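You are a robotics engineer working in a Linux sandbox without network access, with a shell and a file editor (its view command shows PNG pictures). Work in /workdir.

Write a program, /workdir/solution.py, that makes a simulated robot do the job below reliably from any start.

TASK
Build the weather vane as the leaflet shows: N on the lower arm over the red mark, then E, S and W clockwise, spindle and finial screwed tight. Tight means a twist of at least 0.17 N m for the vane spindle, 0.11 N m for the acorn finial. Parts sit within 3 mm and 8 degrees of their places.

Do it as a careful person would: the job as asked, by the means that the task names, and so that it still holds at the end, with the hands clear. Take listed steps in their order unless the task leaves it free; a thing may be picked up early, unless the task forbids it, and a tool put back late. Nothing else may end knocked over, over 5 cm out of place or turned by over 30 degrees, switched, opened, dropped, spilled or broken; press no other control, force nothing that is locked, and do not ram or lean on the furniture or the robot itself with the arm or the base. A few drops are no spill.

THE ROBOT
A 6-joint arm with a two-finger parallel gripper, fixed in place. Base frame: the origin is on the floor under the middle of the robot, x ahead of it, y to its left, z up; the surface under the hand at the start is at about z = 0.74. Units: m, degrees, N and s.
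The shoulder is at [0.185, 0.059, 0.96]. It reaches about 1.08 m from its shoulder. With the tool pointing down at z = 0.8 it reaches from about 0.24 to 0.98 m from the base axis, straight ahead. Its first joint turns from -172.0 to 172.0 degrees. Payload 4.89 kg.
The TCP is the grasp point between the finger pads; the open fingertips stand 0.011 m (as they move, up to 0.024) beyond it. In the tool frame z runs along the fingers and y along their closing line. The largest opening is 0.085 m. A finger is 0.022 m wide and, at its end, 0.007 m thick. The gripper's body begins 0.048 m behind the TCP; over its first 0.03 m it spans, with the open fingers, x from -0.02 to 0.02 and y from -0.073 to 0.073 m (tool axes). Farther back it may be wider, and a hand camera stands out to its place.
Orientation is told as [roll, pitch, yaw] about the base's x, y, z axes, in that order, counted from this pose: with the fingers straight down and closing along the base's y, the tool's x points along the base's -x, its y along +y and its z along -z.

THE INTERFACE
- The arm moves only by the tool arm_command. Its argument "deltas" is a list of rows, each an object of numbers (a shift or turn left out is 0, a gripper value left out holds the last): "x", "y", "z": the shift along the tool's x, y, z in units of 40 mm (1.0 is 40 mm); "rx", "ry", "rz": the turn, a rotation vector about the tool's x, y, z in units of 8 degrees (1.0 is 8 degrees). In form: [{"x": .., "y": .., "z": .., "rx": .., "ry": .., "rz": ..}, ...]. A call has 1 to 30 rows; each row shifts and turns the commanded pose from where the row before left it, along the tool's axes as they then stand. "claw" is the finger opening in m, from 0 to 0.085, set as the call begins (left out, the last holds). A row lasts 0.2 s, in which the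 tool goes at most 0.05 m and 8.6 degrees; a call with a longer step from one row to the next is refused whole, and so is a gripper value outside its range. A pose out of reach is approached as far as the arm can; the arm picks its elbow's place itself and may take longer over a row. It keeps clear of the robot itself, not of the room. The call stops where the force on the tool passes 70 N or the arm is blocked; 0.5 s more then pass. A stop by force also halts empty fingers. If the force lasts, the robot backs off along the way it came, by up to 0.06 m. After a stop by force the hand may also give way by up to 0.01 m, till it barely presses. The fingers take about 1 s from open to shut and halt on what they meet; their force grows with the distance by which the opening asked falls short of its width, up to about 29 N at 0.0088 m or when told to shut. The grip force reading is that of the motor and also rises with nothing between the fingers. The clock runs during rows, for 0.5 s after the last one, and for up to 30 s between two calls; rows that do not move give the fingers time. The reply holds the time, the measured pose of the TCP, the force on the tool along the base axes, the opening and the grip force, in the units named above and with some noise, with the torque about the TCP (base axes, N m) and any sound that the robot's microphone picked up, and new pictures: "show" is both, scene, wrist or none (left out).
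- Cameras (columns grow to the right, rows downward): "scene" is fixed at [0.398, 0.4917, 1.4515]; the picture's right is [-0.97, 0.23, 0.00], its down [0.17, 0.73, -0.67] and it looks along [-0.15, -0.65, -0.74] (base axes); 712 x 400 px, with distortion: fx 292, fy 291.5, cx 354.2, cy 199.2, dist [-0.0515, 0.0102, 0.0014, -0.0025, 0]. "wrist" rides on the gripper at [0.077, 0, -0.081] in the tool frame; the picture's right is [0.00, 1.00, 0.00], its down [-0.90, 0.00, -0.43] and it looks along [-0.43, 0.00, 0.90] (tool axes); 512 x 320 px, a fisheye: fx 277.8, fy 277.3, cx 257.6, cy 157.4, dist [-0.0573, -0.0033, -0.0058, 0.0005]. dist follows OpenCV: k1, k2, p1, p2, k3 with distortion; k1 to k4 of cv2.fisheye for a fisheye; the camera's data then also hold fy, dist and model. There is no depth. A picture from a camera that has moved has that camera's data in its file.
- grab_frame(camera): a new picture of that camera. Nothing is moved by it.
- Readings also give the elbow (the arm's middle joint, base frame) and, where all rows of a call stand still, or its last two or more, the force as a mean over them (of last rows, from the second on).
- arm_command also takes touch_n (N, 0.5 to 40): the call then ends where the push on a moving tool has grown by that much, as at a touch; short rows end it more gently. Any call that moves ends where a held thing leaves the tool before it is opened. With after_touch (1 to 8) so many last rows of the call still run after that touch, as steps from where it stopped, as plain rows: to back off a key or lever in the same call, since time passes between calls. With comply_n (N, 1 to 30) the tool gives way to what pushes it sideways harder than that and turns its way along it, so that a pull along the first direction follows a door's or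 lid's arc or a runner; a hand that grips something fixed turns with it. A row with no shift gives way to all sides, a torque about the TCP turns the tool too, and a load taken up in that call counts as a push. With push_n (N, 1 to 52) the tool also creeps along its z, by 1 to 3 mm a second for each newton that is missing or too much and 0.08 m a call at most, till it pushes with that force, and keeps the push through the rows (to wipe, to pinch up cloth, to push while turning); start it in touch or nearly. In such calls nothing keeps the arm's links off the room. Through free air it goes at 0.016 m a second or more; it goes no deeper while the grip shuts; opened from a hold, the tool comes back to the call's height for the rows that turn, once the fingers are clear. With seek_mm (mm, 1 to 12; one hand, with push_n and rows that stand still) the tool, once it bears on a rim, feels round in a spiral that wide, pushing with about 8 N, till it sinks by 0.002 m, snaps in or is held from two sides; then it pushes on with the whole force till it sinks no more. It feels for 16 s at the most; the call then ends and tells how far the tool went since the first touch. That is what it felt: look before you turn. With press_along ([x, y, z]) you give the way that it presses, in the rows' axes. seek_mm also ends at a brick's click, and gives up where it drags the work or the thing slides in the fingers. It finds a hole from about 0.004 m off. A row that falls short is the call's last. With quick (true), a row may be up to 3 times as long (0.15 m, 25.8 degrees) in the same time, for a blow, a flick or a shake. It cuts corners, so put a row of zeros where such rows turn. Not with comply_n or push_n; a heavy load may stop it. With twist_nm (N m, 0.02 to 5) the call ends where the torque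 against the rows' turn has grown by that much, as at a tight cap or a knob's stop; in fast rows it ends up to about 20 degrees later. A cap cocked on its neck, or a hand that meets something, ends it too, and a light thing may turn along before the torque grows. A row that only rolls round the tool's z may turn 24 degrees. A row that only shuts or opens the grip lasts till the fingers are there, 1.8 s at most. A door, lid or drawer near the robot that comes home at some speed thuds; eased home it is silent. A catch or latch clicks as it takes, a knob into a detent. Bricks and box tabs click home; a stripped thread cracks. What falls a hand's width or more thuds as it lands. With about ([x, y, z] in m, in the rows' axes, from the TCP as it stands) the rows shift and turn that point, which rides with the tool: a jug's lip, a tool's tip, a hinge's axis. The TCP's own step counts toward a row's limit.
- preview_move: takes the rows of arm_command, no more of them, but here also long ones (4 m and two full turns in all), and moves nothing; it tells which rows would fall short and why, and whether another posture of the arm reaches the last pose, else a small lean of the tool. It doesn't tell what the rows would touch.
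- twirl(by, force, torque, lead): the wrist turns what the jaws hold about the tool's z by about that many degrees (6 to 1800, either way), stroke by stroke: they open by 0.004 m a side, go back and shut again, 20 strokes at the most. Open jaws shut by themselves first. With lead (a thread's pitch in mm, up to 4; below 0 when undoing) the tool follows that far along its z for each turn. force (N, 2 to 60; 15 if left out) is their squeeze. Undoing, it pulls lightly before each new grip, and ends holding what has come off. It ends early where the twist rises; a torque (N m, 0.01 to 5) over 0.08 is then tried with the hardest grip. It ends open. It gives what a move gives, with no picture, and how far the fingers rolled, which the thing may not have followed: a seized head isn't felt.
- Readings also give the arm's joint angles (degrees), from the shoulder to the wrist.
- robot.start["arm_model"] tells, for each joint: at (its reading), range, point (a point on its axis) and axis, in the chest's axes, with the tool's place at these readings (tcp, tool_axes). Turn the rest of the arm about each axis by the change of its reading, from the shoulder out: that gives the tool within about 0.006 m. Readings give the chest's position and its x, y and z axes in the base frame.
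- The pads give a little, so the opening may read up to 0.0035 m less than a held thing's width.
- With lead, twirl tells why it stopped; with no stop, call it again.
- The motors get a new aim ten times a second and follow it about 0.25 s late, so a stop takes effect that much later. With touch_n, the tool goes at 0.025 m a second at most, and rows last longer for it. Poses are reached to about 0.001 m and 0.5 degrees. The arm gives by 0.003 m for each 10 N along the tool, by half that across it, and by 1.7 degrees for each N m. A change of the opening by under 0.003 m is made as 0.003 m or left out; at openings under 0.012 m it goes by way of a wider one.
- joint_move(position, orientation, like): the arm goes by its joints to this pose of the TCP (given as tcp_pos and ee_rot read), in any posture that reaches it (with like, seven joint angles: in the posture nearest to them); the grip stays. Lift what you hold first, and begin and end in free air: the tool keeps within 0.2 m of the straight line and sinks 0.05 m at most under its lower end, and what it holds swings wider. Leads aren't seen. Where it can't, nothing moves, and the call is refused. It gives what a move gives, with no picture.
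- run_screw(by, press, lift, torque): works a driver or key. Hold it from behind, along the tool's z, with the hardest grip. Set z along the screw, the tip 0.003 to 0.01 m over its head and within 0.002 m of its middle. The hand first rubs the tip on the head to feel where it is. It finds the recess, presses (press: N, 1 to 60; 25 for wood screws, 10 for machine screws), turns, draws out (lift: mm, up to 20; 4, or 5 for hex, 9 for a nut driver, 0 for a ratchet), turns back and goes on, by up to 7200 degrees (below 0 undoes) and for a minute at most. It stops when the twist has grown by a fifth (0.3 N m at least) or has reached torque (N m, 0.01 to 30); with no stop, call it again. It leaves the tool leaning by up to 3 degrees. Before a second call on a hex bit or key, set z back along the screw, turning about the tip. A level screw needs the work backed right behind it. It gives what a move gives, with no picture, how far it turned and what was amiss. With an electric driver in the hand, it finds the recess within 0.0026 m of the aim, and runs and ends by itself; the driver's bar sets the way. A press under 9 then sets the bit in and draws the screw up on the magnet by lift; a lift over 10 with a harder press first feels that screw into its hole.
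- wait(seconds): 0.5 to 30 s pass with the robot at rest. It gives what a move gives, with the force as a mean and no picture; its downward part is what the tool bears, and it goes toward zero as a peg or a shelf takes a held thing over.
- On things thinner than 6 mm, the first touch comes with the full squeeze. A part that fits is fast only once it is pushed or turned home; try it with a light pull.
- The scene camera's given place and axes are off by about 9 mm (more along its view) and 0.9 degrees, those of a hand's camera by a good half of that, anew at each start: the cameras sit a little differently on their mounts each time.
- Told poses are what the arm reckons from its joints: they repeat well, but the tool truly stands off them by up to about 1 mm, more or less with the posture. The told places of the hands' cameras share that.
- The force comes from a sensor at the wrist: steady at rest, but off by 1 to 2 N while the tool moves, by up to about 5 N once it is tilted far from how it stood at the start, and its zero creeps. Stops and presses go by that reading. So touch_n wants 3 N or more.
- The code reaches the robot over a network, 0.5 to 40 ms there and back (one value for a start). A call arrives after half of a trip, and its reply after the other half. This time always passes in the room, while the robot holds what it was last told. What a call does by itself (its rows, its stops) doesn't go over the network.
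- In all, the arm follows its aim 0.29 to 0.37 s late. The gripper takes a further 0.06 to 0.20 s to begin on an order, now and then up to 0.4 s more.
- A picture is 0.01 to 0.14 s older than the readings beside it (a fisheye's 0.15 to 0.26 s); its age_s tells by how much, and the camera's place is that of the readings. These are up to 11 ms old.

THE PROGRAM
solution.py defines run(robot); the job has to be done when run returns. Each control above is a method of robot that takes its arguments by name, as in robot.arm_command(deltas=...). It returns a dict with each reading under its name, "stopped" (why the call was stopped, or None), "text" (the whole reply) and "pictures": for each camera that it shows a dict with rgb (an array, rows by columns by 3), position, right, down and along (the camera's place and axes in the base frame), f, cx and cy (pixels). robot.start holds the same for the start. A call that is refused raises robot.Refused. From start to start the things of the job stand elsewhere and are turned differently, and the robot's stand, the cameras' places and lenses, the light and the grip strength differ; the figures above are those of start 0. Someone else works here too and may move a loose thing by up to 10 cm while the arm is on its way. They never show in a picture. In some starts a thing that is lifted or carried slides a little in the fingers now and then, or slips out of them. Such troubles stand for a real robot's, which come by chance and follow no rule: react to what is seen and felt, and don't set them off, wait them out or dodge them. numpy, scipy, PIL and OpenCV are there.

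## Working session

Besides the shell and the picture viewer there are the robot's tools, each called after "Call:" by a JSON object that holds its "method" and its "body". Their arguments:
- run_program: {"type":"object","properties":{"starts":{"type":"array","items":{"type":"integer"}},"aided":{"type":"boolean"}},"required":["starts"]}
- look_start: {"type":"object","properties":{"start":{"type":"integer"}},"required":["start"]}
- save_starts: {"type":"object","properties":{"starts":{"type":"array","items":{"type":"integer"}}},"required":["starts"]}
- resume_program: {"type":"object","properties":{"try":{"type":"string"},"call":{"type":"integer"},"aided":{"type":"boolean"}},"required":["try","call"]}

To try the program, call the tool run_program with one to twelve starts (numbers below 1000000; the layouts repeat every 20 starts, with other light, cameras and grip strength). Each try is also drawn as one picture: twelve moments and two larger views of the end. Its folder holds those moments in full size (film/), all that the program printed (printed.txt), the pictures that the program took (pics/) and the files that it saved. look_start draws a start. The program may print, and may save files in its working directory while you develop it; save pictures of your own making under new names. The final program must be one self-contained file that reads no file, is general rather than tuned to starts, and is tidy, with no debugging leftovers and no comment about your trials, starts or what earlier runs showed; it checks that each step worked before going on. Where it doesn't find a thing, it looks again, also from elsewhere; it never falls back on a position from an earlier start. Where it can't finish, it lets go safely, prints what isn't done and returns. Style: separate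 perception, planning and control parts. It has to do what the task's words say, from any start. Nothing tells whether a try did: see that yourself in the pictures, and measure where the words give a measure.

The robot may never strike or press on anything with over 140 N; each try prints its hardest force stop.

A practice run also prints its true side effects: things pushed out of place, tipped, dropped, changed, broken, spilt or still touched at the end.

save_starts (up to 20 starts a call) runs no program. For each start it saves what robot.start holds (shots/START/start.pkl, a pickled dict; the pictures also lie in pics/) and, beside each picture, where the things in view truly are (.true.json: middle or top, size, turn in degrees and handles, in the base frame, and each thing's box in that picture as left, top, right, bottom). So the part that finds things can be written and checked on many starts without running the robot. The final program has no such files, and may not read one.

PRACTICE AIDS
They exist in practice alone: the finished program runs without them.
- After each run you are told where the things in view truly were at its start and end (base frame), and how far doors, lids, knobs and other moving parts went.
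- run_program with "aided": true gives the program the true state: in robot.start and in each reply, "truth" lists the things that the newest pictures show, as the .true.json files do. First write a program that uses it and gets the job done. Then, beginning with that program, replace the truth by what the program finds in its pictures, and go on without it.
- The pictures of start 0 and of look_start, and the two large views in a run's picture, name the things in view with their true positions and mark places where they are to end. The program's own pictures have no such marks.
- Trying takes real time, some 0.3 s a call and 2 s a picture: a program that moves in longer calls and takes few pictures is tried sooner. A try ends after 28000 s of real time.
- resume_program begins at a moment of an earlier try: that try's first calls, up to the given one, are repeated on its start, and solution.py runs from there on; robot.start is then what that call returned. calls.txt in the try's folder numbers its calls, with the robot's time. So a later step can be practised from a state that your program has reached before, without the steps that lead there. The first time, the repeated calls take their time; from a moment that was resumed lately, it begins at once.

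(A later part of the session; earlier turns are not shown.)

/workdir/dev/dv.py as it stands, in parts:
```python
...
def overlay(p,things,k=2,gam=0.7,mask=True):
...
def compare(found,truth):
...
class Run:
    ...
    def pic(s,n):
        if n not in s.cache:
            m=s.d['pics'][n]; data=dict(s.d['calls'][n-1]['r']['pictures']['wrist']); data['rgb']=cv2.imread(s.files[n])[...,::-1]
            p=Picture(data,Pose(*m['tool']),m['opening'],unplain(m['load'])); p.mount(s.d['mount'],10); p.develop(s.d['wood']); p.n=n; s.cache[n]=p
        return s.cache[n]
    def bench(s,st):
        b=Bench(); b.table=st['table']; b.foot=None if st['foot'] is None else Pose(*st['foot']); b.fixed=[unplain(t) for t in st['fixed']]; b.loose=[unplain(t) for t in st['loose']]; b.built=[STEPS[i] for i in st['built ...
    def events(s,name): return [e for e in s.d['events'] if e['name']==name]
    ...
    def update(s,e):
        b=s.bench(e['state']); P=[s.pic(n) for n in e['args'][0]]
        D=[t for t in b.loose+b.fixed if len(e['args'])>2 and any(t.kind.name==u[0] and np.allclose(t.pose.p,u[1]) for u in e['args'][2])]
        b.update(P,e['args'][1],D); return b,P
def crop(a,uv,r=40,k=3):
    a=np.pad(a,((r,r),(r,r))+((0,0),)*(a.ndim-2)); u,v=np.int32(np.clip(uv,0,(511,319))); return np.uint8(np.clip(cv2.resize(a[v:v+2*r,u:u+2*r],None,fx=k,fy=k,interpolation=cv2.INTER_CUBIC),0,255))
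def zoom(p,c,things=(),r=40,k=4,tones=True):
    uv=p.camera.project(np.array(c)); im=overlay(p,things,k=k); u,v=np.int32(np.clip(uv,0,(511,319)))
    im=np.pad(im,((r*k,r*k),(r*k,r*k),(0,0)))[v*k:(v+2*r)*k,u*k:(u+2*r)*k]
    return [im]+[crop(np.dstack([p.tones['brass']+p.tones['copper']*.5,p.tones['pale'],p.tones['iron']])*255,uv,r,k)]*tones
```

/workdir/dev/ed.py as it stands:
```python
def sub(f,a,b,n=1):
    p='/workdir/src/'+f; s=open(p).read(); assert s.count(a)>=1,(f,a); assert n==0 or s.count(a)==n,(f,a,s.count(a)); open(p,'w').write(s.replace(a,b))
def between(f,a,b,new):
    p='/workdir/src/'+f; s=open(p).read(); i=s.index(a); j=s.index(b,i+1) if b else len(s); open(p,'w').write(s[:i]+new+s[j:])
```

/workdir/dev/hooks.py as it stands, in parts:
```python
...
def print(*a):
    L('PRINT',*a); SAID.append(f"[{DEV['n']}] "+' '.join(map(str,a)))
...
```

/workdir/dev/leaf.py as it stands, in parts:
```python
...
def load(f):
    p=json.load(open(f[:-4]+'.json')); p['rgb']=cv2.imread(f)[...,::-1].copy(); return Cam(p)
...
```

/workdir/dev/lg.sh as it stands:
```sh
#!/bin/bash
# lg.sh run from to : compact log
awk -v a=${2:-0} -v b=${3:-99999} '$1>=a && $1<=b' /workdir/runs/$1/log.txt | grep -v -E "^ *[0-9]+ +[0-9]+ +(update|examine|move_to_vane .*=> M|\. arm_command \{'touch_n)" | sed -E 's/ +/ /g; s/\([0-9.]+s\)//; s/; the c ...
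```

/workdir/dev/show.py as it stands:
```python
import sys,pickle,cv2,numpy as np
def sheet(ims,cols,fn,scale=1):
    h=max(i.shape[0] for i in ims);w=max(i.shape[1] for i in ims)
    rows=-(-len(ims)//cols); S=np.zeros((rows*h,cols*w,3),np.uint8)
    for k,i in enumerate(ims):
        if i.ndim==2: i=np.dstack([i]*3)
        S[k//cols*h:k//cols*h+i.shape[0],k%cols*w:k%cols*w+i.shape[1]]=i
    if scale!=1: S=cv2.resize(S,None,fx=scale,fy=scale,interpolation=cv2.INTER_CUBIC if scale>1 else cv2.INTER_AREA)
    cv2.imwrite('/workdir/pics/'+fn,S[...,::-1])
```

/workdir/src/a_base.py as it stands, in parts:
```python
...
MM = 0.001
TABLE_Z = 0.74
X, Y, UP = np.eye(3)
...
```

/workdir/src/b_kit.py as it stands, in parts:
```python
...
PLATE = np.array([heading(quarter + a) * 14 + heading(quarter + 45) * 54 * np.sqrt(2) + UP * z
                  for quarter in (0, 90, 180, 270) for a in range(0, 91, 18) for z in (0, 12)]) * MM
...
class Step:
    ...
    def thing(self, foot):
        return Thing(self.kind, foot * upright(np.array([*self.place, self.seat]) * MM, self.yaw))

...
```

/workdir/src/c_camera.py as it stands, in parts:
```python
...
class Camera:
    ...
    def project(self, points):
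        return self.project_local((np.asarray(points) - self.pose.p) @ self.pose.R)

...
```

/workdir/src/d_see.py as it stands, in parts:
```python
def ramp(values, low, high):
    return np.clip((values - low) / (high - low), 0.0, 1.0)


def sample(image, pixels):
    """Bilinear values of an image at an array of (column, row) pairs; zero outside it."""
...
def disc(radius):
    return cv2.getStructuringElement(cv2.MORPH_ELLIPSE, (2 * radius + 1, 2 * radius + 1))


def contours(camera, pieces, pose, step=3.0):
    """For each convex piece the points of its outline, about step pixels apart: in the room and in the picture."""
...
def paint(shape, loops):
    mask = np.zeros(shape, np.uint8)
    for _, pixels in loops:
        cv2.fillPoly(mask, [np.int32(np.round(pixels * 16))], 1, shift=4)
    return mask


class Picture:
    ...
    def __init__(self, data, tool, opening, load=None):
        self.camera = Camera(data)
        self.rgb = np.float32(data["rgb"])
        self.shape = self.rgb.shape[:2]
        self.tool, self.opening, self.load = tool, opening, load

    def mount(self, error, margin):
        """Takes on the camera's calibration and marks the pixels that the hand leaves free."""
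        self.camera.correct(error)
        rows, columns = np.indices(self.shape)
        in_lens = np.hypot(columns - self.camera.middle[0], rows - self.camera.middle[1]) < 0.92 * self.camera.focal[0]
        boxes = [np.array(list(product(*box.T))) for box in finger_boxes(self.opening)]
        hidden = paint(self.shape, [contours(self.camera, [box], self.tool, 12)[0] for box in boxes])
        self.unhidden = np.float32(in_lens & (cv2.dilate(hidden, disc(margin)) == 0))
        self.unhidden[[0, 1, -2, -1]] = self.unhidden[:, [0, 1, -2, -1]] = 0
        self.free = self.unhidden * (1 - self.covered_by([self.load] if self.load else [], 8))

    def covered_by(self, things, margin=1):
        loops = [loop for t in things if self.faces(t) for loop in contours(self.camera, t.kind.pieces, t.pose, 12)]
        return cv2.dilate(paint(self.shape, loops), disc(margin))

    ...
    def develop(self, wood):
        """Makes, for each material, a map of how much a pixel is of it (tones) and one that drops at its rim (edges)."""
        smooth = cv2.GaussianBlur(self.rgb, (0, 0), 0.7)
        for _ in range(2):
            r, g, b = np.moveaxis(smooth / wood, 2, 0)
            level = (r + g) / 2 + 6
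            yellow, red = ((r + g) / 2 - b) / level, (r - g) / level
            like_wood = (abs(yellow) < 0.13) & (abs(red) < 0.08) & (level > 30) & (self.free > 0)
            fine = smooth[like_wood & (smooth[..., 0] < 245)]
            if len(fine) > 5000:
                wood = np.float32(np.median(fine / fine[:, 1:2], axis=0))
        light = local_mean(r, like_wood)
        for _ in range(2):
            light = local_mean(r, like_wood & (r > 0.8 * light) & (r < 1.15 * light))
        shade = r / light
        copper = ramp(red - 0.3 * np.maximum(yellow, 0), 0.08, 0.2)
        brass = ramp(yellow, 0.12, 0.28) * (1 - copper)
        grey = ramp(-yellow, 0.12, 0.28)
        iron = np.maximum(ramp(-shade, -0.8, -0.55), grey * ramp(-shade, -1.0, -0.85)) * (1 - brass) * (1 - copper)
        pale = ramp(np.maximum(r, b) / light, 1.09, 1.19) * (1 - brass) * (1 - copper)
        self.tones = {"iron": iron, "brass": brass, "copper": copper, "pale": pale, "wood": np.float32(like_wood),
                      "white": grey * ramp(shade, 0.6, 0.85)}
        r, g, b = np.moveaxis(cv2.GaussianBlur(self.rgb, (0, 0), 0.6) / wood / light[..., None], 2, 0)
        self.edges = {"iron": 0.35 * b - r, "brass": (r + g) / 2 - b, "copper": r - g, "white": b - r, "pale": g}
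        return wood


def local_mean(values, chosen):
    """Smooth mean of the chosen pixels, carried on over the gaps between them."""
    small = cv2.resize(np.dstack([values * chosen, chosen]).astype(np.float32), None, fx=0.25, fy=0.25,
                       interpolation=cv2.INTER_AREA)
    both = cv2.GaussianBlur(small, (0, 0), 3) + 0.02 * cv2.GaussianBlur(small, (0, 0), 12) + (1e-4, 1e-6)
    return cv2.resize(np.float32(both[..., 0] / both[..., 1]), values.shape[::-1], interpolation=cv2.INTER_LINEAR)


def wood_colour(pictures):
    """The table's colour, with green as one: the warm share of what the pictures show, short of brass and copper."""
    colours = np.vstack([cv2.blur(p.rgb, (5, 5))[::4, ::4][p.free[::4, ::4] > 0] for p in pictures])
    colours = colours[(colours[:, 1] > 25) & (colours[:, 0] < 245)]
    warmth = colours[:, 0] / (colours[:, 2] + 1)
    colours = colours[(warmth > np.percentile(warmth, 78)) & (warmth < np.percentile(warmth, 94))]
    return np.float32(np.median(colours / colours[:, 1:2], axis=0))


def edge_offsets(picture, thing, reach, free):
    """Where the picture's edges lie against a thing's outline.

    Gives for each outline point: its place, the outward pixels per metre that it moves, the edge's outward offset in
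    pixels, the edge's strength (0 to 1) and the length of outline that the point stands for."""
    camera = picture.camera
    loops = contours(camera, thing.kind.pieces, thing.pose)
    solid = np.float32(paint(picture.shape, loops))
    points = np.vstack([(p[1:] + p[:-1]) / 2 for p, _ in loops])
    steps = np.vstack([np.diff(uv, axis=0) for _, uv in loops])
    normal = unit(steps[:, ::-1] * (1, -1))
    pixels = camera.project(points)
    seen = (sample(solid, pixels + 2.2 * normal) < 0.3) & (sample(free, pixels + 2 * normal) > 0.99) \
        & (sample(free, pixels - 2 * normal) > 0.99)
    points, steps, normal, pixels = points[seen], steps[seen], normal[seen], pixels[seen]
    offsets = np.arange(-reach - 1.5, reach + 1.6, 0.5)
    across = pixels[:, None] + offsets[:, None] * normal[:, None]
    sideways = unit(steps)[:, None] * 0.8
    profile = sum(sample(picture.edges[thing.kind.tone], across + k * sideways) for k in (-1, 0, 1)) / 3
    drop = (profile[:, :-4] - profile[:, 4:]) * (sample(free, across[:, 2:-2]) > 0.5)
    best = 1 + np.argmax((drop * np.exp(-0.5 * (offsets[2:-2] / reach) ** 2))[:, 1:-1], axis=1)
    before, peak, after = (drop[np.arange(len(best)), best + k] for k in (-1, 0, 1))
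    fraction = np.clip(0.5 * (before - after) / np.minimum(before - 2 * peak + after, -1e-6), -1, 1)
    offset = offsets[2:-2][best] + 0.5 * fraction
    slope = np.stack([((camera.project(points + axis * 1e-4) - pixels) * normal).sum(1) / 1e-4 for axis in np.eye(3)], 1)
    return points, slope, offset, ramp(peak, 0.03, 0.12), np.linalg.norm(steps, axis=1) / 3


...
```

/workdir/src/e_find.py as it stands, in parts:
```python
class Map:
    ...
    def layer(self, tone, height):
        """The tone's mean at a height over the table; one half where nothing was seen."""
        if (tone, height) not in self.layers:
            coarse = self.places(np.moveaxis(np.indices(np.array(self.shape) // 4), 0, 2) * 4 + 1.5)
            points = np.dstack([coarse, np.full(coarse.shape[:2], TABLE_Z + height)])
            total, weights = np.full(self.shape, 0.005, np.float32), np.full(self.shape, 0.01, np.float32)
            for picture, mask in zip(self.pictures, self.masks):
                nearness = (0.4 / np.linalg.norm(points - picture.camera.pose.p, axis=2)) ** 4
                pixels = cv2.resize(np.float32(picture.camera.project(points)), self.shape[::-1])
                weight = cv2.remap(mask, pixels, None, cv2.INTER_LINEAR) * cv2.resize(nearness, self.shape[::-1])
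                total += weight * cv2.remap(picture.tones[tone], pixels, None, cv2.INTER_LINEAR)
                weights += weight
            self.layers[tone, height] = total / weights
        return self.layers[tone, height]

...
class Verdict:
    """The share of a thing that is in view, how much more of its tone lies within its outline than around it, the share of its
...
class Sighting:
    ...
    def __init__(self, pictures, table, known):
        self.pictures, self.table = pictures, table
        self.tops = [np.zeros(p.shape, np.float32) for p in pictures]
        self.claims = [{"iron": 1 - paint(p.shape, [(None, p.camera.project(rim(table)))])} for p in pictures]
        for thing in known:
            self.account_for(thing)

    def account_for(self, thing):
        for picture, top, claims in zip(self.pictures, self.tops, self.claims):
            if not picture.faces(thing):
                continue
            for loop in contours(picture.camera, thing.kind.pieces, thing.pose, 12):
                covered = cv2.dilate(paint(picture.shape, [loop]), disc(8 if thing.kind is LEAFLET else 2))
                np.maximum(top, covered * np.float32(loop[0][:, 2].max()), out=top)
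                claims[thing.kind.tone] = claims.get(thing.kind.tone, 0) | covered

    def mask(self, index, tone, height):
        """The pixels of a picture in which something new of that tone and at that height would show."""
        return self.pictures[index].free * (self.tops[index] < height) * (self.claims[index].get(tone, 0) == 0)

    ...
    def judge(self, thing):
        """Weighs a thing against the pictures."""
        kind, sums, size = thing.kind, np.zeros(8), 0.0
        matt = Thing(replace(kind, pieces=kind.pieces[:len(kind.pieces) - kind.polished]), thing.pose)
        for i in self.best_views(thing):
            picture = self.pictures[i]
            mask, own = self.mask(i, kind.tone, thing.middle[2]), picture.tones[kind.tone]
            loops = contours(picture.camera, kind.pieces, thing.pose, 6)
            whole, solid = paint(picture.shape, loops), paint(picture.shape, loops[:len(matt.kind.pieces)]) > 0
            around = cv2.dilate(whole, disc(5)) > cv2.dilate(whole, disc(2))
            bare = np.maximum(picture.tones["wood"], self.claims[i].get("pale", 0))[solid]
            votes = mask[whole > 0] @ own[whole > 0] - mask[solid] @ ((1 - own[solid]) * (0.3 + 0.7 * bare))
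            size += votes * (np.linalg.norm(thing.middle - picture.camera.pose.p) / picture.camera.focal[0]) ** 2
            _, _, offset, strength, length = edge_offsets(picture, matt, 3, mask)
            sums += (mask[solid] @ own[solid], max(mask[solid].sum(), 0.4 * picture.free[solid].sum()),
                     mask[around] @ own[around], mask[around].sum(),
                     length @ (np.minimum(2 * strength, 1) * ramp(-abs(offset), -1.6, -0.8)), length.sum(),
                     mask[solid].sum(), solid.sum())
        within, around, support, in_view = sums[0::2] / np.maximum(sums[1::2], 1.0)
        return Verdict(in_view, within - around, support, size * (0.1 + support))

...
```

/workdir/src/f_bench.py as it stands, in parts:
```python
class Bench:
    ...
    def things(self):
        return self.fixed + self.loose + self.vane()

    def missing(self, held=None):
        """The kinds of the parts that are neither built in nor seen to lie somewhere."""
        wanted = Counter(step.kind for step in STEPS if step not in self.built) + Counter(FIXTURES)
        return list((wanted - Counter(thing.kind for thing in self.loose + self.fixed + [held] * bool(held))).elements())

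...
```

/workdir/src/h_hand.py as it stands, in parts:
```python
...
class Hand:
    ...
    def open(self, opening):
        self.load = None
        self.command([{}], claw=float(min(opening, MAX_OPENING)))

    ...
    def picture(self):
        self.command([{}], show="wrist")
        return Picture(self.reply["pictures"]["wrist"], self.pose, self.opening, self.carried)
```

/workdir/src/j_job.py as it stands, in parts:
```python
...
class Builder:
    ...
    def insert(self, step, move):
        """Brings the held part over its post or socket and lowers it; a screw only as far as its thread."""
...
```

Call:
{"method": "run_program", "body": {"starts": [0,1,3,4,5,6,7,8,9,10,11,12], "aided": true}}

```text
start 0: the program ran to its end; ended at 1476 s after 489 calls; force stops 0; side effects: none; picture: runs/019_start0/film.png
truly, at the start (base frame, m): vane foot middle [0.476, -0.251, 0.803], turned -139.0 degrees; iron skirt middle [0.249, -0.338, 0.751], turned 15.0 degrees; large copper ball middle [0.328, -0.498, 0.761], turned -116.0 degrees; wide brass collar middle [0.387, -0.383, 0.748], turned 176.0 degrees; compass arm middle [0.729, -0.095, 0.762], turned -147.0 degrees; compass arm middle [0.615, -0.332, 0.75], turned 33.0 degrees; iron washer middle [0.191, -0.686, 0.744], turned 26.0 degrees; small copper ball middle [0.373, -0.171, 0.754], turned -55.0 degrees; small brass ring middle [0.279, -0.234, 0.744], turned -28.0 degrees; vane arrow middle [0.179, -0.707, 0.776], turned -116.0 degrees; small brass ring middle [0.527, -0.349, 0.744], turned -125.0 degrees; east letter middle [0.696, 0.044, 0.78], turned -126.0 degrees; north letter middle [0.655, -0.013, 0.78], turned -126.0 degrees; west letter middle [0.614, -0.069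, 0.78], turned -126.0 degrees; south letter middle [0.573, -0.126, 0.78], turned -126.0 degrees; vane spindle middle [0.149, -0.561, 0.794], turned -156.0 degrees
truly, at the end (base frame, m): vane foot middle [0.475, -0.251, 0.803], turned -139.0 degrees; iron skirt middle [0.475, -0.251, 0.763], turned 42.0 degrees; large copper ball middle [0.475, -0.251, 0.795], turned -92.0 degrees; compass arm middle [0.475, -0.251, 0.85], turned 130.0 degrees; compass arm middle [0.475, -0.251, 0.842], turned 41.0 degrees; iron washer middle [0.474, -0.251, 0.852], turned 65.0 degrees; small copper ball middle [0.475, -0.251, 0.9], turned -73.0 degrees; small brass ring middle [0.249, -0.503, 0.744], turned -28.0 degrees; vane arrow middle [0.339, -0.743, 0.768], turned -71.0 degrees; small brass ring middle [0.474, -0.251, 0.918], turned 80.0 degrees; east letter middle [0.407, -0.17, 0.876], turned -50.0 degrees; north letter middle [0.395, -0.32, 0.868], turned -139.0 degrees; west letter middle [0.542, -0.331, 0.876], turned -49.0 degrees; south letter middle [0.554, -0.183, 0.868], turned -139.0 degrees; vane spindle middle [0.475, -0.251, 0.909], turned -128.0 degrees; acorn finial middle [0.485, -0.497, 0.752], turned -151.0 degrees
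cap
built 13 calls 489 pics 139 2501s; [117] The large copper ball: the large copper ball is no longer where it was.

start 1: the program did not end by itself; ended at 117 s after 64 calls; force stops 0; side effects: none; picture: runs/019_start1/film.png
truly, at the start (base frame, m): vane foot middle [0.632, -0.376, 0.803], turned 86.0 degrees; iron skirt middle [0.462, -0.219, 0.751], turned 154.0 degrees; large copper ball middle [0.399, -0.431, 0.761], turned -54.0 degrees; wide brass collar middle [0.464, -0.402, 0.748], turned -119.0 degrees; compass arm middle [0.77, -0.145, 0.75], turned 56.0 degrees; compass arm middle [0.894, -0.224, 0.761], turned -125.0 degrees; iron washer middle [0.331, -0.401, 0.744], turned -145.0 degrees; small copper ball middle [0.261, -0.536, 0.754], turned -14.0 degrees; small brass ring middle [0.47, -0.468, 0.744], turned -16.0 degrees; vane arrow middle [0.378, -0.668, 0.771], turned 30.0 degrees; small brass ring middle [0.202, -0.578, 0.744], turned 52.0 degrees; east letter middle [0.737, -0.059, 0.78], turned -145.0 degrees; north letter middle [0.679, -0.099, 0.78], turned -145.0 degrees; west letter middle [0.621, -0.139, 0.78], turned -145.0 degrees; south letter middle [0.564, -0.179, 0.78], turned -145.0 degrees; vane spindle middle [0.225, -0.482, 0.794], turned -123.0 degrees
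truly, at the end (base frame, m): vane foot middle [0.632, -0.376, 0.803], turned 86.0 degrees; iron skirt middle [0.462, -0.219, 0.751], turned 154.0 degrees; large copper ball middle [0.399, -0.431, 0.761], turned -54.0 degrees; wide brass collar middle [0.464, -0.402, 0.748], turned -119.0 degrees; compass arm middle [0.77, -0.145, 0.75], turned 56.0 degrees; compass arm middle [0.894, -0.224, 0.761], turned -125.0 degrees; iron washer middle [0.331, -0.401, 0.744], turned -145.0 degrees; small copper ball middle [0.261, -0.536, 0.754], turned -14.0 degrees; small brass ring middle [0.47, -0.468, 0.744], turned -16.0 degrees; vane arrow middle [0.378, -0.668, 0.771], turned 30.0 degrees; east letter middle [0.737, -0.059, 0.78], turned -145.0 degrees; north letter middle [0.679, -0.099, 0.78], turned -145.0 degrees; west letter middle [0.621, -0.139, 0.78], turned -145.0 degrees; south letter middle [0.564, -0.179, 0.78], turned -145.0 degrees; vane spindle middle [0.225, -0.482, 0.794], turned -123.0 degrees; acorn finial middle [0.371, -0.291, 0.752], turned 117.0 degrees

start 3: the simulator could not run this start; take another

start 4: the program ran to its end; ended at 954 s after 377 calls; force stops 0; side effects: none; picture: runs/019_start4/film.png
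truly, at the start (base frame, m): vane foot middle [0.452, -0.38, 0.803], turned 143.0 degrees; iron skirt middle [0.415, -0.23, 0.751], turned -148.0 degrees; large copper ball middle [0.31, -0.434, 0.761], turned -63.0 degrees; wide brass collar middle [0.22, -0.439, 0.748], turned -163.0 degrees; compass arm middle [0.764, -0.064, 0.75], turned -129.0 degrees; compass arm middle [0.867, -0.214, 0.757], turned -21.0 degrees; iron washer middle [0.621, -0.36, 0.744], turned -65.0 degrees; small copper ball middle [0.279, -0.329, 0.754], turned 133.0 degrees; small brass ring middle [0.147, -0.654, 0.744], turned 139.0 degrees; vane arrow middle [0.499, -0.541, 0.769], turned 40.0 degrees; small brass ring middle [0.382, -0.288, 0.744], turned -60.0 degrees; east letter middle [0.651, -0.01, 0.78], turned -135.0 degrees; north letter middle [0.602, -0.059, 0.78], turned -135.0 degrees; west letter middle [0.552, -0.108, 0.78], turned -135.0 degrees; south letter middle [0.503, -0.158, 0.78], turned -135.0 degrees; vane spindle middle [0.217, -0.614, 0.794], turned -155.0 degrees
truly, at the end (base frame, m): vane foot middle [0.452, -0.38, 0.803], turned 143.0 degrees; large copper ball middle [0.31, -0.434, 0.761], turned -63.0 degrees; wide brass collar middle [0.22, -0.439, 0.748], turned -163.0 degrees; compass arm middle [0.818, 0.1, 0.75], turned 24.0 degrees; iron washer middle [0.621, -0.36, 0.744], turned -65.0 degrees; small brass ring middle [0.147, -0.654, 0.744], turned 139.0 degrees; vane arrow middle [0.517, -0.65, 0.768], turned 86.0 degrees; vane spindle middle [0.217, -0.614, 0.794], turned -155.0 degrees; acorn finial middle [0.227, -0.536, 0.752], turned -172.0 degrees; vane leaflet middle [0.763, -0.542, 0.873], turned -124.0 degrees
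built 0 calls 377 pics 167 2043s; [87] The iron skirt: the iron skirt left the fingers. / [376] Not finished: the iron skirt was not found. Still to fit: iron skirt, large copper ball, wide brass collar, compass arm, compass arm, iron washer, spindle, letter N, letter S, letter E, letter W, small copper ball, small brass ring, vane arrow, small brass ring, acorn finial.

start 5: the simulator could not run this start; take another

start 6: the simulator could not run this start; take another

start 7: the simulator could not run this start; take another

start 8: the program ran to its end; ended at 663 s after 221 calls; force stops 0; side effects: none; picture: runs/019_start8/film.png
truly, at the start (base frame, m): vane foot middle [0.59, -0.409, 0.803], turned 108.0 degrees; iron skirt middle [0.356, -0.512, 0.751], turned -136.0 degrees; large copper ball middle [0.403, -0.784, 0.761], turned 57.0 degrees; wide brass collar middle [0.469, -0.333, 0.748], turned -25.0 degrees; compass arm middle [0.834, -0.144, 0.75], turned -149.0 degrees; compass arm middle [0.789, 0.058, 0.75], turned -140.0 degrees; iron washer middle [0.672, -0.303, 0.744], turned -60.0 degrees; small copper ball middle [0.273, -0.702, 0.754], turned 73.0 degrees; small brass ring middle [0.657, -0.554, 0.744], turned 66.0 degrees; vane arrow middle [0.658, -0.608, 0.749], turned -122.0 degrees; small brass ring middle [0.494, -0.556, 0.744], turned 70.0 degrees; east letter middle [0.82, -0.038, 0.78], turned -140.0 degrees; north letter middle [0.766, -0.084, 0.78], turned -140.0 degrees; west letter middle [0.713, -0.129, 0.78], turned -140.0 degrees; south letter middle [0.659, -0.174, 0.78], turned -140.0 degrees; vane spindle middle [0.435, -0.537, 0.794], turned -123.0 degrees
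truly, at the end (base frame, m): vane foot middle [0.59, -0.408, 0.803], turned 108.0 degrees; iron skirt middle [0.59, -0.408, 0.763], turned -94.0 degrees; large copper ball middle [0.59, -0.408, 0.795], turned 88.0 degrees; wide brass collar middle [0.59, -0.408, 0.824], turned -24.0 degrees; compass arm middle [0.834, -0.144, 0.75], turned -149.0 degrees; compass arm middle [0.789, 0.058, 0.75], turned -140.0 degrees; iron washer middle [0.672, -0.303, 0.744], turned -60.0 degrees; small copper ball middle [0.273, -0.702, 0.754], turned 73.0 degrees; small brass ring middle [0.657, -0.554, 0.744], turned 66.0 degrees; vane arrow middle [0.658, -0.608, 0.749], turned -122.0 degrees; small brass ring middle [0.494, -0.556, 0.744], turned 70.0 degrees; east letter middle [0.82, -0.038, 0.78], turned -140.0 degrees; north letter middle [0.766, -0.084, 0.78], turned -140.0 degrees; west letter middle [0.713, -0.129, 0.78], turned -140.0 degrees; south letter middle [0.659, -0.174, 0.78], turned -140.0 degrees; vane spindle middle [0.435, -0.537, 0.794], turned -123.0 degrees
cap
built 3 calls 221 pics 89 1732s; [141] The compass arm: the vane arrow cannot be reached. / [157] The compass arm: the vane arrow cannot be reached. / [173] The compass arm: the vane arrow cannot be reached. / [189] The compass arm: the vane arrow cannot be reached. / [205] The compass arm: the vane arrow cannot be reached. / [221] The compass arm: the vane arrow cannot be reached.

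start 9: the simulator could not run this start; take another

start 10: the program ran to its end; ended at 1318 s after 445 calls; force stops 0; side effects: none; picture: runs/019_start10/film.png
truly, at the start (base frame, m): vane foot middle [0.512, -0.406, 0.803], turned 52.0 degrees; iron skirt middle [0.16, -0.538, 0.751], turned -105.0 degrees; large copper ball middle [0.268, -0.69, 0.761], turned 20.0 degrees; wide brass collar middle [0.366, -0.347, 0.748], turned -163.0 degrees; compass arm middle [0.673, -0.14, 0.762], turned -135.0 degrees; compass arm middle [0.8, -0.236, 0.757], turned 113.0 degrees; iron washer middle [0.439, -0.298, 0.744], turned -95.0 degrees; small copper ball middle [0.416, -0.559, 0.754], turned -105.0 degrees; small brass ring middle [0.207, -0.601, 0.744], turned 174.0 degrees; vane arrow middle [0.231, -0.347, 0.768], turned 54.0 degrees; small brass ring middle [0.461, -0.621, 0.744], turned 27.0 degrees; east letter middle [0.65, -0.063, 0.78], turned -139.0 degrees; north letter middle [0.597, -0.109, 0.78], turned -139.0 degrees; west letter middle [0.544, -0.155, 0.78], turned -139.0 degrees; south letter middle [0.491, -0.2, 0.78], turned -139.0 degrees; vane spindle middle [0.113, -0.667, 0.794], turned -157.0 degrees
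truly, at the end (base frame, m): vane foot middle [0.512, -0.406, 0.803], turned 52.0 degrees; iron skirt middle [0.513, -0.405, 0.763], turned -68.0 degrees; large copper ball middle [0.512, -0.405, 0.795], turned 36.0 degrees; wide brass collar middle [0.512, -0.406, 0.823], turned -155.0 degrees; compass arm middle [0.512, -0.406, 0.842], turned 52.0 degrees; compass arm middle [0.513, -0.406, 0.85], turned 142.0 degrees; iron washer middle [0.512, -0.405, 0.852], turned -73.0 degrees; small copper ball middle [0.512, -0.406, 0.9], turned -85.0 degrees; small brass ring middle [0.207, -0.601, 0.744], turned 174.0 degrees; vane arrow middle [0.231, -0.347, 0.768], turned 54.0 degrees; small brass ring middle [0.512, -0.406, 0.918], turned 34.0 degrees; east letter middle [0.596, -0.47, 0.876], turned 143.0 degrees; north letter middle [0.577, -0.322, 0.868], turned 53.0 degrees; west letter middle [0.429, -0.342, 0.876], turned 142.0 degrees; south letter middle [0.448, -0.488, 0.868], turned 52.0 degrees; vane spindle middle [0.512, -0.406, 0.909], turned -123.0 degrees
cap
built 13 calls 445 pics 125 2502s; [112] The large copper ball: the large copper ball is no longer where it was.

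start 11: the program did not end by itself; ended at 215 s after 74 calls; force stops 0; side effects: none; picture: runs/019_start11/film.png
truly, at the start (base frame, m): vane foot middle [0.498, -0.357, 0.803], turned 22.0 degrees; iron skirt middle [0.327, -0.424, 0.751], turned -154.0 degrees; large copper ball middle [0.168, -0.464, 0.761], turned -6.0 degrees; wide brass collar middle [0.296, -0.348, 0.748], turned 51.0 degrees; compass arm middle [0.678, -0.124, 0.76], turned 46.0 degrees; compass arm middle [0.695, -0.239, 0.762], turned -121.0 degrees; iron washer middle [0.426, -0.467, 0.744], turned -149.0 degrees; small copper ball middle [0.312, -0.257, 0.754], turned 60.0 degrees; small brass ring middle [0.285, -0.519, 0.744], turned -67.0 degrees; vane arrow middle [0.025, -0.633, 0.768], turned 128.0 degrees; small brass ring middle [0.194, -0.402, 0.744], turned 26.0 degrees; east letter middle [0.518, -0.039, 0.78], turned -130.0 degrees; north letter middle [0.473, -0.092, 0.78], turned -130.0 degrees; west letter middle [0.427, -0.146, 0.78], turned -130.0 degrees; south letter middle [0.382, -0.199, 0.78], turned -130.0 degrees; vane spindle middle [0.243, -0.684, 0.794], turned -154.0 degrees
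truly, at the end (base frame, m): vane foot middle [0.498, -0.357, 0.803], turned 22.0 degrees; iron skirt middle [0.327, -0.424, 0.751], turned -154.0 degrees; large copper ball middle [0.168, -0.464, 0.761], turned -6.0 degrees; wide brass collar middle [0.296, -0.348, 0.748], turned 51.0 degrees; compass arm middle [0.678, -0.124, 0.76], turned 46.0 degrees; compass arm middle [0.695, -0.239, 0.762], turned -121.0 degrees; iron washer middle [0.426, -0.467, 0.744], turned -149.0 degrees; small copper ball middle [0.312, -0.257, 0.754], turned 60.0 degrees; small brass ring middle [0.285, -0.519, 0.744], turned -67.0 degrees; vane arrow middle [0.025, -0.633, 0.768], turned 128.0 degrees; small brass ring middle [0.194, -0.402, 0.744], turned 26.0 degrees; east letter middle [0.518, -0.039, 0.78], turned -130.0 degrees; north letter middle [0.473, -0.092, 0.78], turned -130.0 degrees; west letter middle [0.427, -0.146, 0.78], turned -130.0 degrees; south letter middle [0.382, -0.199, 0.78], turned -130.0 degrees; vane spindle middle [0.243, -0.684, 0.794], turned -154.0 degrees

start 12: the program did not end by itself; ended at 110 s after 58 calls; force stops 0; side effects: none; picture: runs/019_start12/film.png
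truly, at the start (base frame, m): vane foot middle [0.677, -0.457, 0.803], turned 45.0 degrees; iron skirt middle [0.449, -0.427, 0.751], turned 57.0 degrees; large copper ball middle [0.339, -0.8, 0.761], turned 144.0 degrees; wide brass collar middle [0.414, -0.59, 0.748], turned -62.0 degrees; compass arm middle [0.836, -0.322, 0.762], turned -142.0 degrees; compass arm middle [0.782, -0.243, 0.75], turned 50.0 degrees; iron washer middle [0.601, -0.282, 0.744], turned -164.0 degrees; small copper ball middle [0.492, -0.542, 0.754], turned 62.0 degrees; small brass ring middle [0.199, -0.61, 0.744], turned 98.0 degrees; vane arrow middle [0.577, -0.785, 0.768], turned -1.0 degrees; small brass ring middle [0.333, -0.504, 0.744], turned -124.0 degrees; east letter middle [0.825, -0.085, 0.78], turned -146.0 degrees; north letter middle [0.768, -0.124, 0.78], turned -146.0 degrees; west letter middle [0.71, -0.164, 0.78], turned -146.0 degrees; south letter middle [0.652, -0.203, 0.78], turned -146.0 degrees; vane spindle middle [0.393, -0.747, 0.794], turned -132.0 degrees
truly, at the end (base frame, m): vane foot middle [0.677, -0.457, 0.803], turned 45.0 degrees; iron skirt middle [0.449, -0.427, 0.751], turned 57.0 degrees; large copper ball middle [0.339, -0.8, 0.761], turned 144.0 degrees; wide brass collar middle [0.414, -0.59, 0.748], turned -62.0 degrees; compass arm middle [0.836, -0.322, 0.762], turned -142.0 degrees; compass arm middle [0.782, -0.243, 0.75], turned 50.0 degrees; iron washer middle [0.601, -0.282, 0.744], turned -164.0 degrees; small copper ball middle [0.492, -0.542, 0.754], turned 62.0 degrees; small brass ring middle [0.199, -0.61, 0.744], turned 98.0 degrees; small brass ring middle [0.333, -0.504, 0.744], turned -124.0 degrees; east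 letter middle [0.825, -0.085, 0.78], turned -146.0 degrees; north letter middle [0.768, -0.124, 0.78], turned -146.0 degrees; west letter middle [0.71, -0.164, 0.78], turned -146.0 degrees; south letter middle [0.652, -0.203, 0.78], turned -146.0 degrees; vane spindle middle [0.393, -0.747, 0.794], turned -132.0 degrees; acorn finial middle [0.326, -0.593, 0.752], turned 55.0 degrees
```

```bash
cd /workdir; free -m; nproc; cat /sys/fs/cgroup/memory.max /sys/fs/cgroup/memory.peak /sys/fs/cgroup/memory.events 2>/dev/null; dmesg 2>/dev/null | tail -5; ls runs | grep 019 | tr '\n' ' '; for s in 1 11 12; do echo "-- $s"; cat runs/019_start$s/printed.txt | tail -5; tail -2 runs/019_start$s/log.txt | cut -c1-150; done; ps aux --sort=-rss | head -5 | cut -c1-200
```

```text
               total        used        free      shared  buff/cache   available
Mem:            3984         367        3645          13         193        3617
Swap:              0           0           0
2
019_start0 019_start1 019_start10 019_start11 019_start12 019_start3 019_start4 019_start5 019_start6 019_start7 019_start8 019_start9 -- 1
  64    117     found cradle@[822, -252, 6]y-136l0
  64    117     found peg block@[415, -617, 16]y-150l0
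-- 11
  74    215     found cradle@[668, -223, 6]y-121l0
  74    215     found peg block@[325, -610, 16]y45l0
-- 12
  26     58 survey [pic3 pic5 pic7 pic9 pic11 pic13 pic15 pic17 pic20 pic22 pic24 pic26]
  58    110   track_foot [pic28 pic30 pic32 pic34 pic36 pic38 pic40 pic42 pic44 pic46 pic48 pic50 pic52 pic54 pic56 pic58] => True [foot@[677, -458, 6
USER       PID %CPU %MEM    VSZ   RSS TTY      STAT START   TIME COMMAND
root         1  0.4  0.3  65516 13512 ?        S<Ll Dec24   1:22 /process_api --firecracker-init --addr 0.0.0.0:2024 --max-ws-buffer-size 32768 --block-local-connections --log-vsock-port 5002 --contro
agent    15281  0.0  0.1   7112  4208 ?        R    00:37   0:00 ps aux --sort=-rss
agent    15283  0.0  0.0   7696  3356 ?        S    00:37   0:00 cut -c1-200
```

```bash
cd /workdir; for r in 017_start2 019_start0 019_start10; do python - <<E
import os,glob,pickle,re
d=pickle.load(open('runs/$r/log.pkl','rb')); 
L=open('runs/$r/log.txt').read()
for k in ('update','move_to_vane','feel','examine'):
    t=[float(x) for x in re.findall(r' %s .*\(([0-9.]+)s\)'%k,L)]; print(k,len(t),round(sum(t)),round(max(t)),end=' | ')
print(len(d['calls']),d['calls'][-1]['r']['clock'])
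E
done; dev/lg.sh 019_start4 76 100; dev/lg.sh 019_start8 125 141
```

```text
update 21 42 34 | move_to_vane 17 13 2 | feel 43 86 7 | examine 18 143 11 | 558 1511.0
update 22 49 42 | move_to_vane 15 11 2 | feel 38 92 7 | examine 19 171 11 | 489 1475.6
update 18 391 384 | move_to_vane 14 12 2 | feel 33 83 5 | examine 15 138 12 | 445 1318.0
 76 289 found letter W@[552, -108, 40]y45l0<err[0.1, -0.5, -0.0] y-135 l0>
 76 289 found letter N@[602, -59, 40]y-135l0<err[-0.4, -0.1, 0.2] y-135 l0>
 76 289 found letter E@[651, -10, 41]y-136l0<err[-0.3, 0.4, 0.9] y-135 l0>
 76 289 found letter S@[503, -158, 39]y-133l0<err[-0.0, -0.3, -0.7] y-135 l0>
 76 289 complete iron skirt
 80 302 found iron skirt@[416, -231, 11]y0l0<err[0.6, -0.6, 0.0] y-148 l0>
 80 302 pick iron skirt@[416, -231, 11]y0l0<err[0.6, -0.6, 0.0] y-148 l0> G(P[415.6, -230.6, 761.4]y135.4l180 w52/70 c0.0)
 82 308 last_look iron skirt@[416, -231, 11]y0l0<err[0.6, -0.6, 0.0] y-148 l0> pic82 => P[0.2, -0.1, 0.0]y0.0l0 
 84 312 feel P[415.8, -230.7, 761.4]y135.4l180 5 => True P[415.7, -230.5, 760.9]y135.2l180[0.4, -0.4, 0.9] 
 85 314 . {'claw': 0.0} [0.4157, -0.2304, 0.7611] w 0.0511 F [0.5, -0.5, 1.5] 
 86 316 insert iron skirt M(G(P[415.6, -230.6, 761.4]y135.4l180 w52/70 c0.0) -> P[452.7, -380.6, 751.1]y-6.9l0 s48)
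 87 320 . {} [0.4529, -0.3777, 0.9102] w 0.0235 F [1.0, 0.6, 0.8] heard: thud | the held thing left the tool
 87 320 PRINT The iron skirt: the iron skirt left the fingers.
 87 320 recover iron skirt
 89 324 look_around [0.453, -0.378, 0.91]
 99 349 track_foot [pic97 pic99] => True [foot@[453, -380, 62]y143l0<err[0.8, -0.1, -1.4] y143 l0>] 
 99 349 seen_on_vane iron skirt [pic97 pic99] => None V(v1.00 c0.10 s0.08) 
 99 349 complete iron skirt
 99 349 look_around [0.453, -0.38, 0.739]
 127 419 feel P[589.8, -407.2, 839.8]y122.4l180 4 => False P[589.8, -407.7, 841.5]y122.4l180[0.6, -0.3, 0.5] 
 133 434 track_foot [pic131 pic133] => True [foot@[590, -408, 63]y108l0<err[-0.2, 0.0, -0.3] y108 l0>] 
 133 434 seen_on_vane wide brass collar [pic131 pic133] => wide brass collar@[590, -407, 84]y107l0<err[0.0, 0.6, -0.4] y-24 l0> V(v1.00 c0.56 s0.65) 
 133 434 complete compass arm
 133 434 clear_the_way compass arm
 137 445 found small brass ring@[656, -554, 4]y-1l0<err[-0.7, -0.0, 0.0] y66 l0>
 137 445 set_aside small brass ring@[656, -554, 4]y-1l0<err[-0.7, -0.0, 0.0] y66 l0>
 141 458 found vane arrow@[658, -606, 10]y-122l90<err[-0.4, 1.9, 1.0] y-122 l90>
 141 458 set_aside vane arrow@[658, -606, 10]y-122l90<err[-0.4, 1.9, 1.0] y-122 l90> 1
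 141 458 PRINT The compass arm: the vane arrow cannot be reached.
 141 458 recover compass arm
```

```bash
cd /workdir; export OMP_NUM_THREADS=1; cat > /tmp/a.py <<'E'
exec(open('/workdir/dev/dv.py').read())
r=Run('019_start4'); b=r.bench(r.d['end'])
ims=[]
for n in (80,91,93,95,97,99):
    p=r.pic(n); ims.append(overlay(p,[],k=1,mask=False))
    print(n,[(t['centre'],t['tilt']) for t in r.d['calls'][n-1]['r']['truth'] if 'skirt' in t['name']])
sheet(ims,3,'a.png')
E
python /tmp/a.py
```

```text
80 [([0.415, -0.23, 0.751], 0)]
91 [([0.448, -0.346, 0.764], 2)]
93 [([0.448, -0.346, 0.764], 2)]
95 [([0.448, -0.346, 0.764], 2)]
97 [([0.448, -0.346, 0.764], 2)]
99 [([0.448, -0.346, 0.764], 2)]
```

View /workdir/pics/a.png

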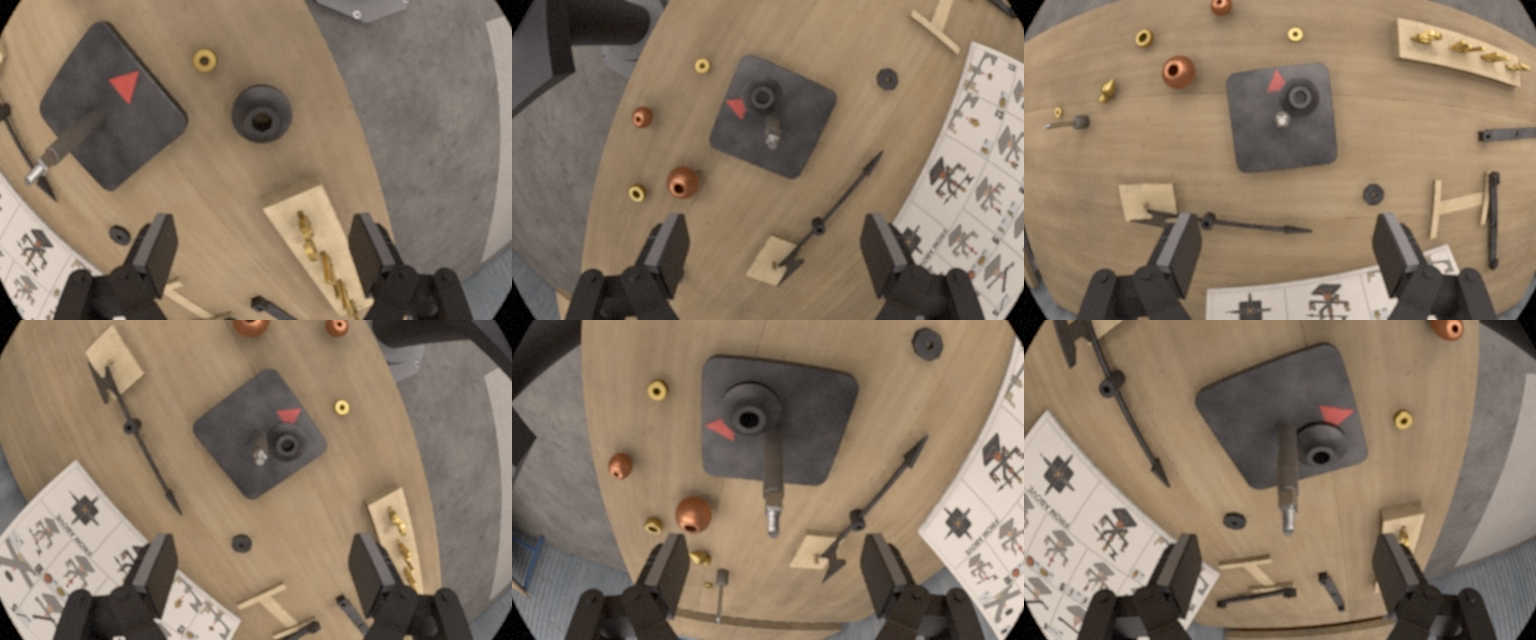

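```bash
cd /workdir; export OMP_NUM_THREADS=1; cat > /tmp/a.py <<'E'
exec(open('/workdir/dev/dv.py').read())
ims=[]
for name in ('019_start4','017_start2','017_start5','019_start0','019_start8','019_start10'):
    r=Run(name); e=r.events('seen_on_vane')[0]; b=r.bench(e['state'])
    for n in e['args'][1]:
        p=r.pic(n); uv=p.camera.project(b.foot.p+UP*.02)
        g=np.log(cv2.GaussianBlur(p.rgb.mean(2),(0,0),0.7)+6); m=paint(p.shape,contours(p.camera,[PLATE],b.foot))>0
        g=g-np.median(g[m])
        ims+=[crop(np.uint8(255*(p.rgb/255)**.7),uv,70,1.4),crop(np.dstack([128+g*160]*3),uv,70,1.4)]
sheet(ims,8,'a.png')
E
python /tmp/a.py
```

```text
(no output)
```

View /workdir/pics/a.png

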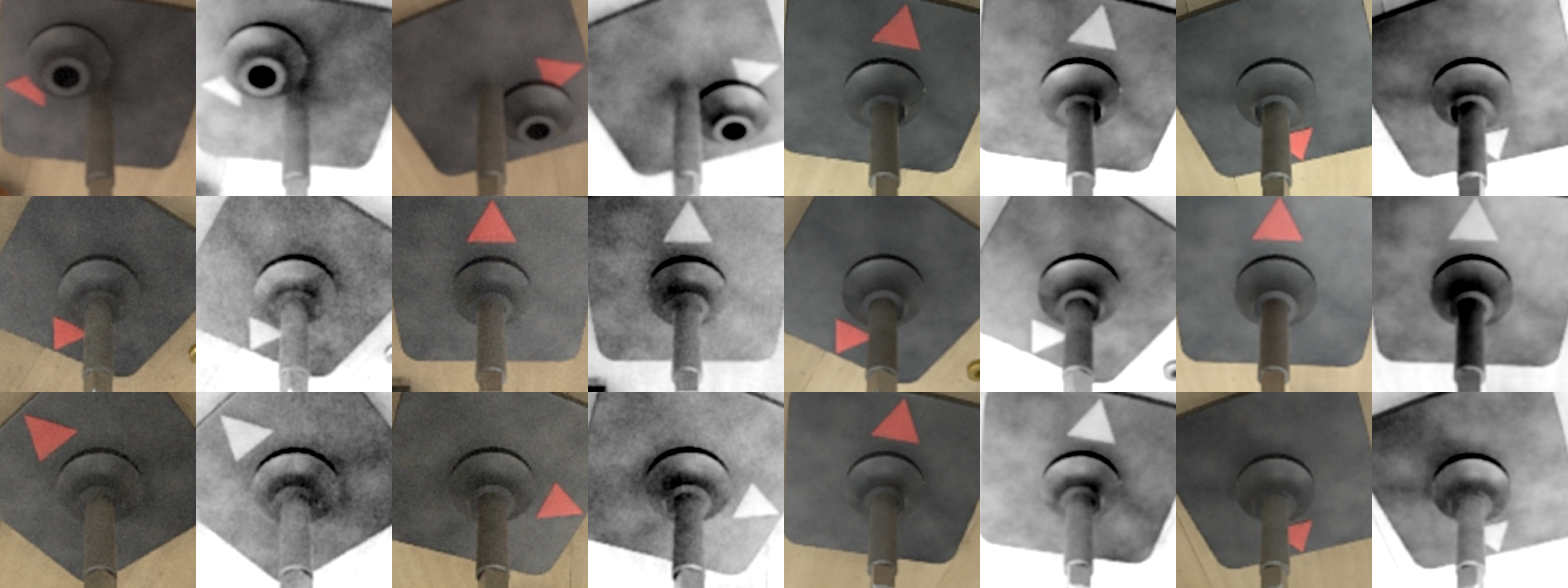

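```bash
cd /workdir; export OMP_NUM_THREADS=1; cat > /tmp/e.py <<'E'
import sys; sys.path.insert(0,'/workdir/dev')
from ed import *
sub('d_see.py','self.rgb = np.float32(data["rgb"])','self.rgb = np.array(data["rgb"], np.uint8)')
between('d_see.py','        self.unhidden = np','    def covered_by','''        hidden = cv2.dilate(hidden, disc(margin)) | self.covered_by([self.load] if self.load else [], 8)
        self.free = np.uint8(in_lens & (hidden == 0))
        self.free[[0, 1, -2, -1]] = self.free[:, [0, 1, -2, -1]] = 0

''')
sub('d_see.py','smooth = cv2.GaussianBlur(self.rgb, (0, 0), 0.7)','smooth = cv2.GaussianBlur(np.float32(self.rgb), (0, 0), 0.7)')
between('d_see.py','        self.tones = {','def local_mean','''        tones = {"iron": iron, "brass": brass, "copper": copper, "pale": pale, "wood": like_wood,
                 "white": grey * ramp(shade, 0.6, 0.85)}
        r, g, b = np.moveaxis(cv2.GaussianBlur(np.float32(self.rgb), (0, 0), 0.6) / wood / light[..., None], 2, 0)
        edges = {"iron": 0.35 * b - r, "brass": (r + g) / 2 - b, "copper": r - g, "white": b - r, "pale": g,
                 "dark": -0.3 * np.log((r + g + b) / 3 + 0.06)}
        self.tones = {name: np.uint8(values * 255.0) for name, values in tones.items()}
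        self.edges = {name: np.int16(np.clip(values, -30, 30) * 1000) for name, values in edges.items()}
        return wood

    def tone(self, name):
        return self.tones[name] * np.float32(1 / 255)

    def edge(self, name, pixels):
        return sample(self.edges[name], pixels) * np.float32(0.001)


''')
sub('d_see.py','cv2.blur(p.rgb, (5, 5))','cv2.blur(np.float32(p.rgb), (5, 5))')
sub('d_see.py','sample(picture.edges[thing.kind.tone], across + k * sideways)','picture.edge(thing.kind.tone, across + k * sideways)')
sub('e_find.py','cv2.remap(picture.tones[tone], pixels','cv2.remap(picture.tone(tone), pixels')
sub('e_find.py','self.tops = [np.zeros(p.shape, np.float32) for p in pictures]','self.tops = [np.zeros(p.shape, np.uint8) for p in pictures]')
sub('e_find.py','np.maximum(top, covered * np.float32(loop[0][:, 2].max()), out=top)','np.maximum(top, covered * np.uint8(np.clip((loop[0][:, 2].max() - TABLE_Z) / MM, 0, 255)), out=top)')
sub('e_find.py','''        return self.pictures[index].free * (self.tops[index] < height) * (self.claims[index].get(tone, 0) == 0)''','''        lower = self.tops[index] < int(np.clip((height - TABLE_Z) / MM, 1, 255))
        return self.pictures[index].free * lower * (self.claims[index].get(tone, 0) == 0)''')
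sub('e_find.py','picture.tones[kind.tone]','picture.tone(kind.tone)')
sub('e_find.py','picture.tones["wood"]','picture.tone("wood")')
sub('e_find.py','''        return Verdict(in_view''','''        return Verdict(in_view''')
s=open('/workdir/dev/dv.py').read()
s=s.replace("p.tones['brass']+p.tones['copper']*.5,p.tones['pale'],p.tones['iron']","p.tone('brass')+p.tone('copper')*.5,p.tone('pale'),p.tone('iron')")
s+='''
def truths(r,n):
    T=[]
    for c in r.d['calls'][max(0,n-70):n][::-1]:
        for t in c['r'].get('truth') or []:
            if not any(u['name']==t['name'] and (np.linalg.norm(np.subtract(u['centre'],t['centre']))<.02 or t['name'] not in('compass arm','small brass ring')) for u in T): T.append(t)
    return T
'''
open('/workdir/dev/dv.py','w').write(s)
E
python /tmp/e.py; cat > /tmp/a.py <<'E'
exec(open('/workdir/dev/dv.py').read())
import resource
r=Run('019_start8'); e=r.events('update')[0]; t0=time.time(); print(resource.getrusage(0).ru_maxrss//1000)
b,P=r.update(e); print(len(P),time.time()-t0,resource.getrusage(0).ru_maxrss//1000); print(compare(b.loose,truths(r,e['n'])),[k.name for k in b.missing()])
e=r.events('set_aside')[1]; b=r.bench(e['state'])
ims=[]
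for n in (135,137,139,141): 
    ims+=zoom(r.pic(n),(.657,-.57,.745),b.things(),r=100,k=2,tones=False)
sheet(ims,4,'a.png')
E
python /tmp/a.py
```

```text
87
29 16.335450410842896 322
ss arm:0.2 f0.00 | ss arm:0.4 f0.00 |  arrow:1.3 f0.00 |  skirt:0.5 f0.00 | r ball:0.9 f0.00 | washer:0.4 f0.00 | r ball:0.7 f0.00 | finial:?f0.00 | pindle:0.5 f0.00 | collar:0.9 f0.00 | s ring:1.0 f0.00 | tter N:1.1 f0.00 | tter E:0.4 f0.00 | s ring:1.3 f0.00 | tter W:0.5 f0.00 | tter S:0.2 f0.00 []
```

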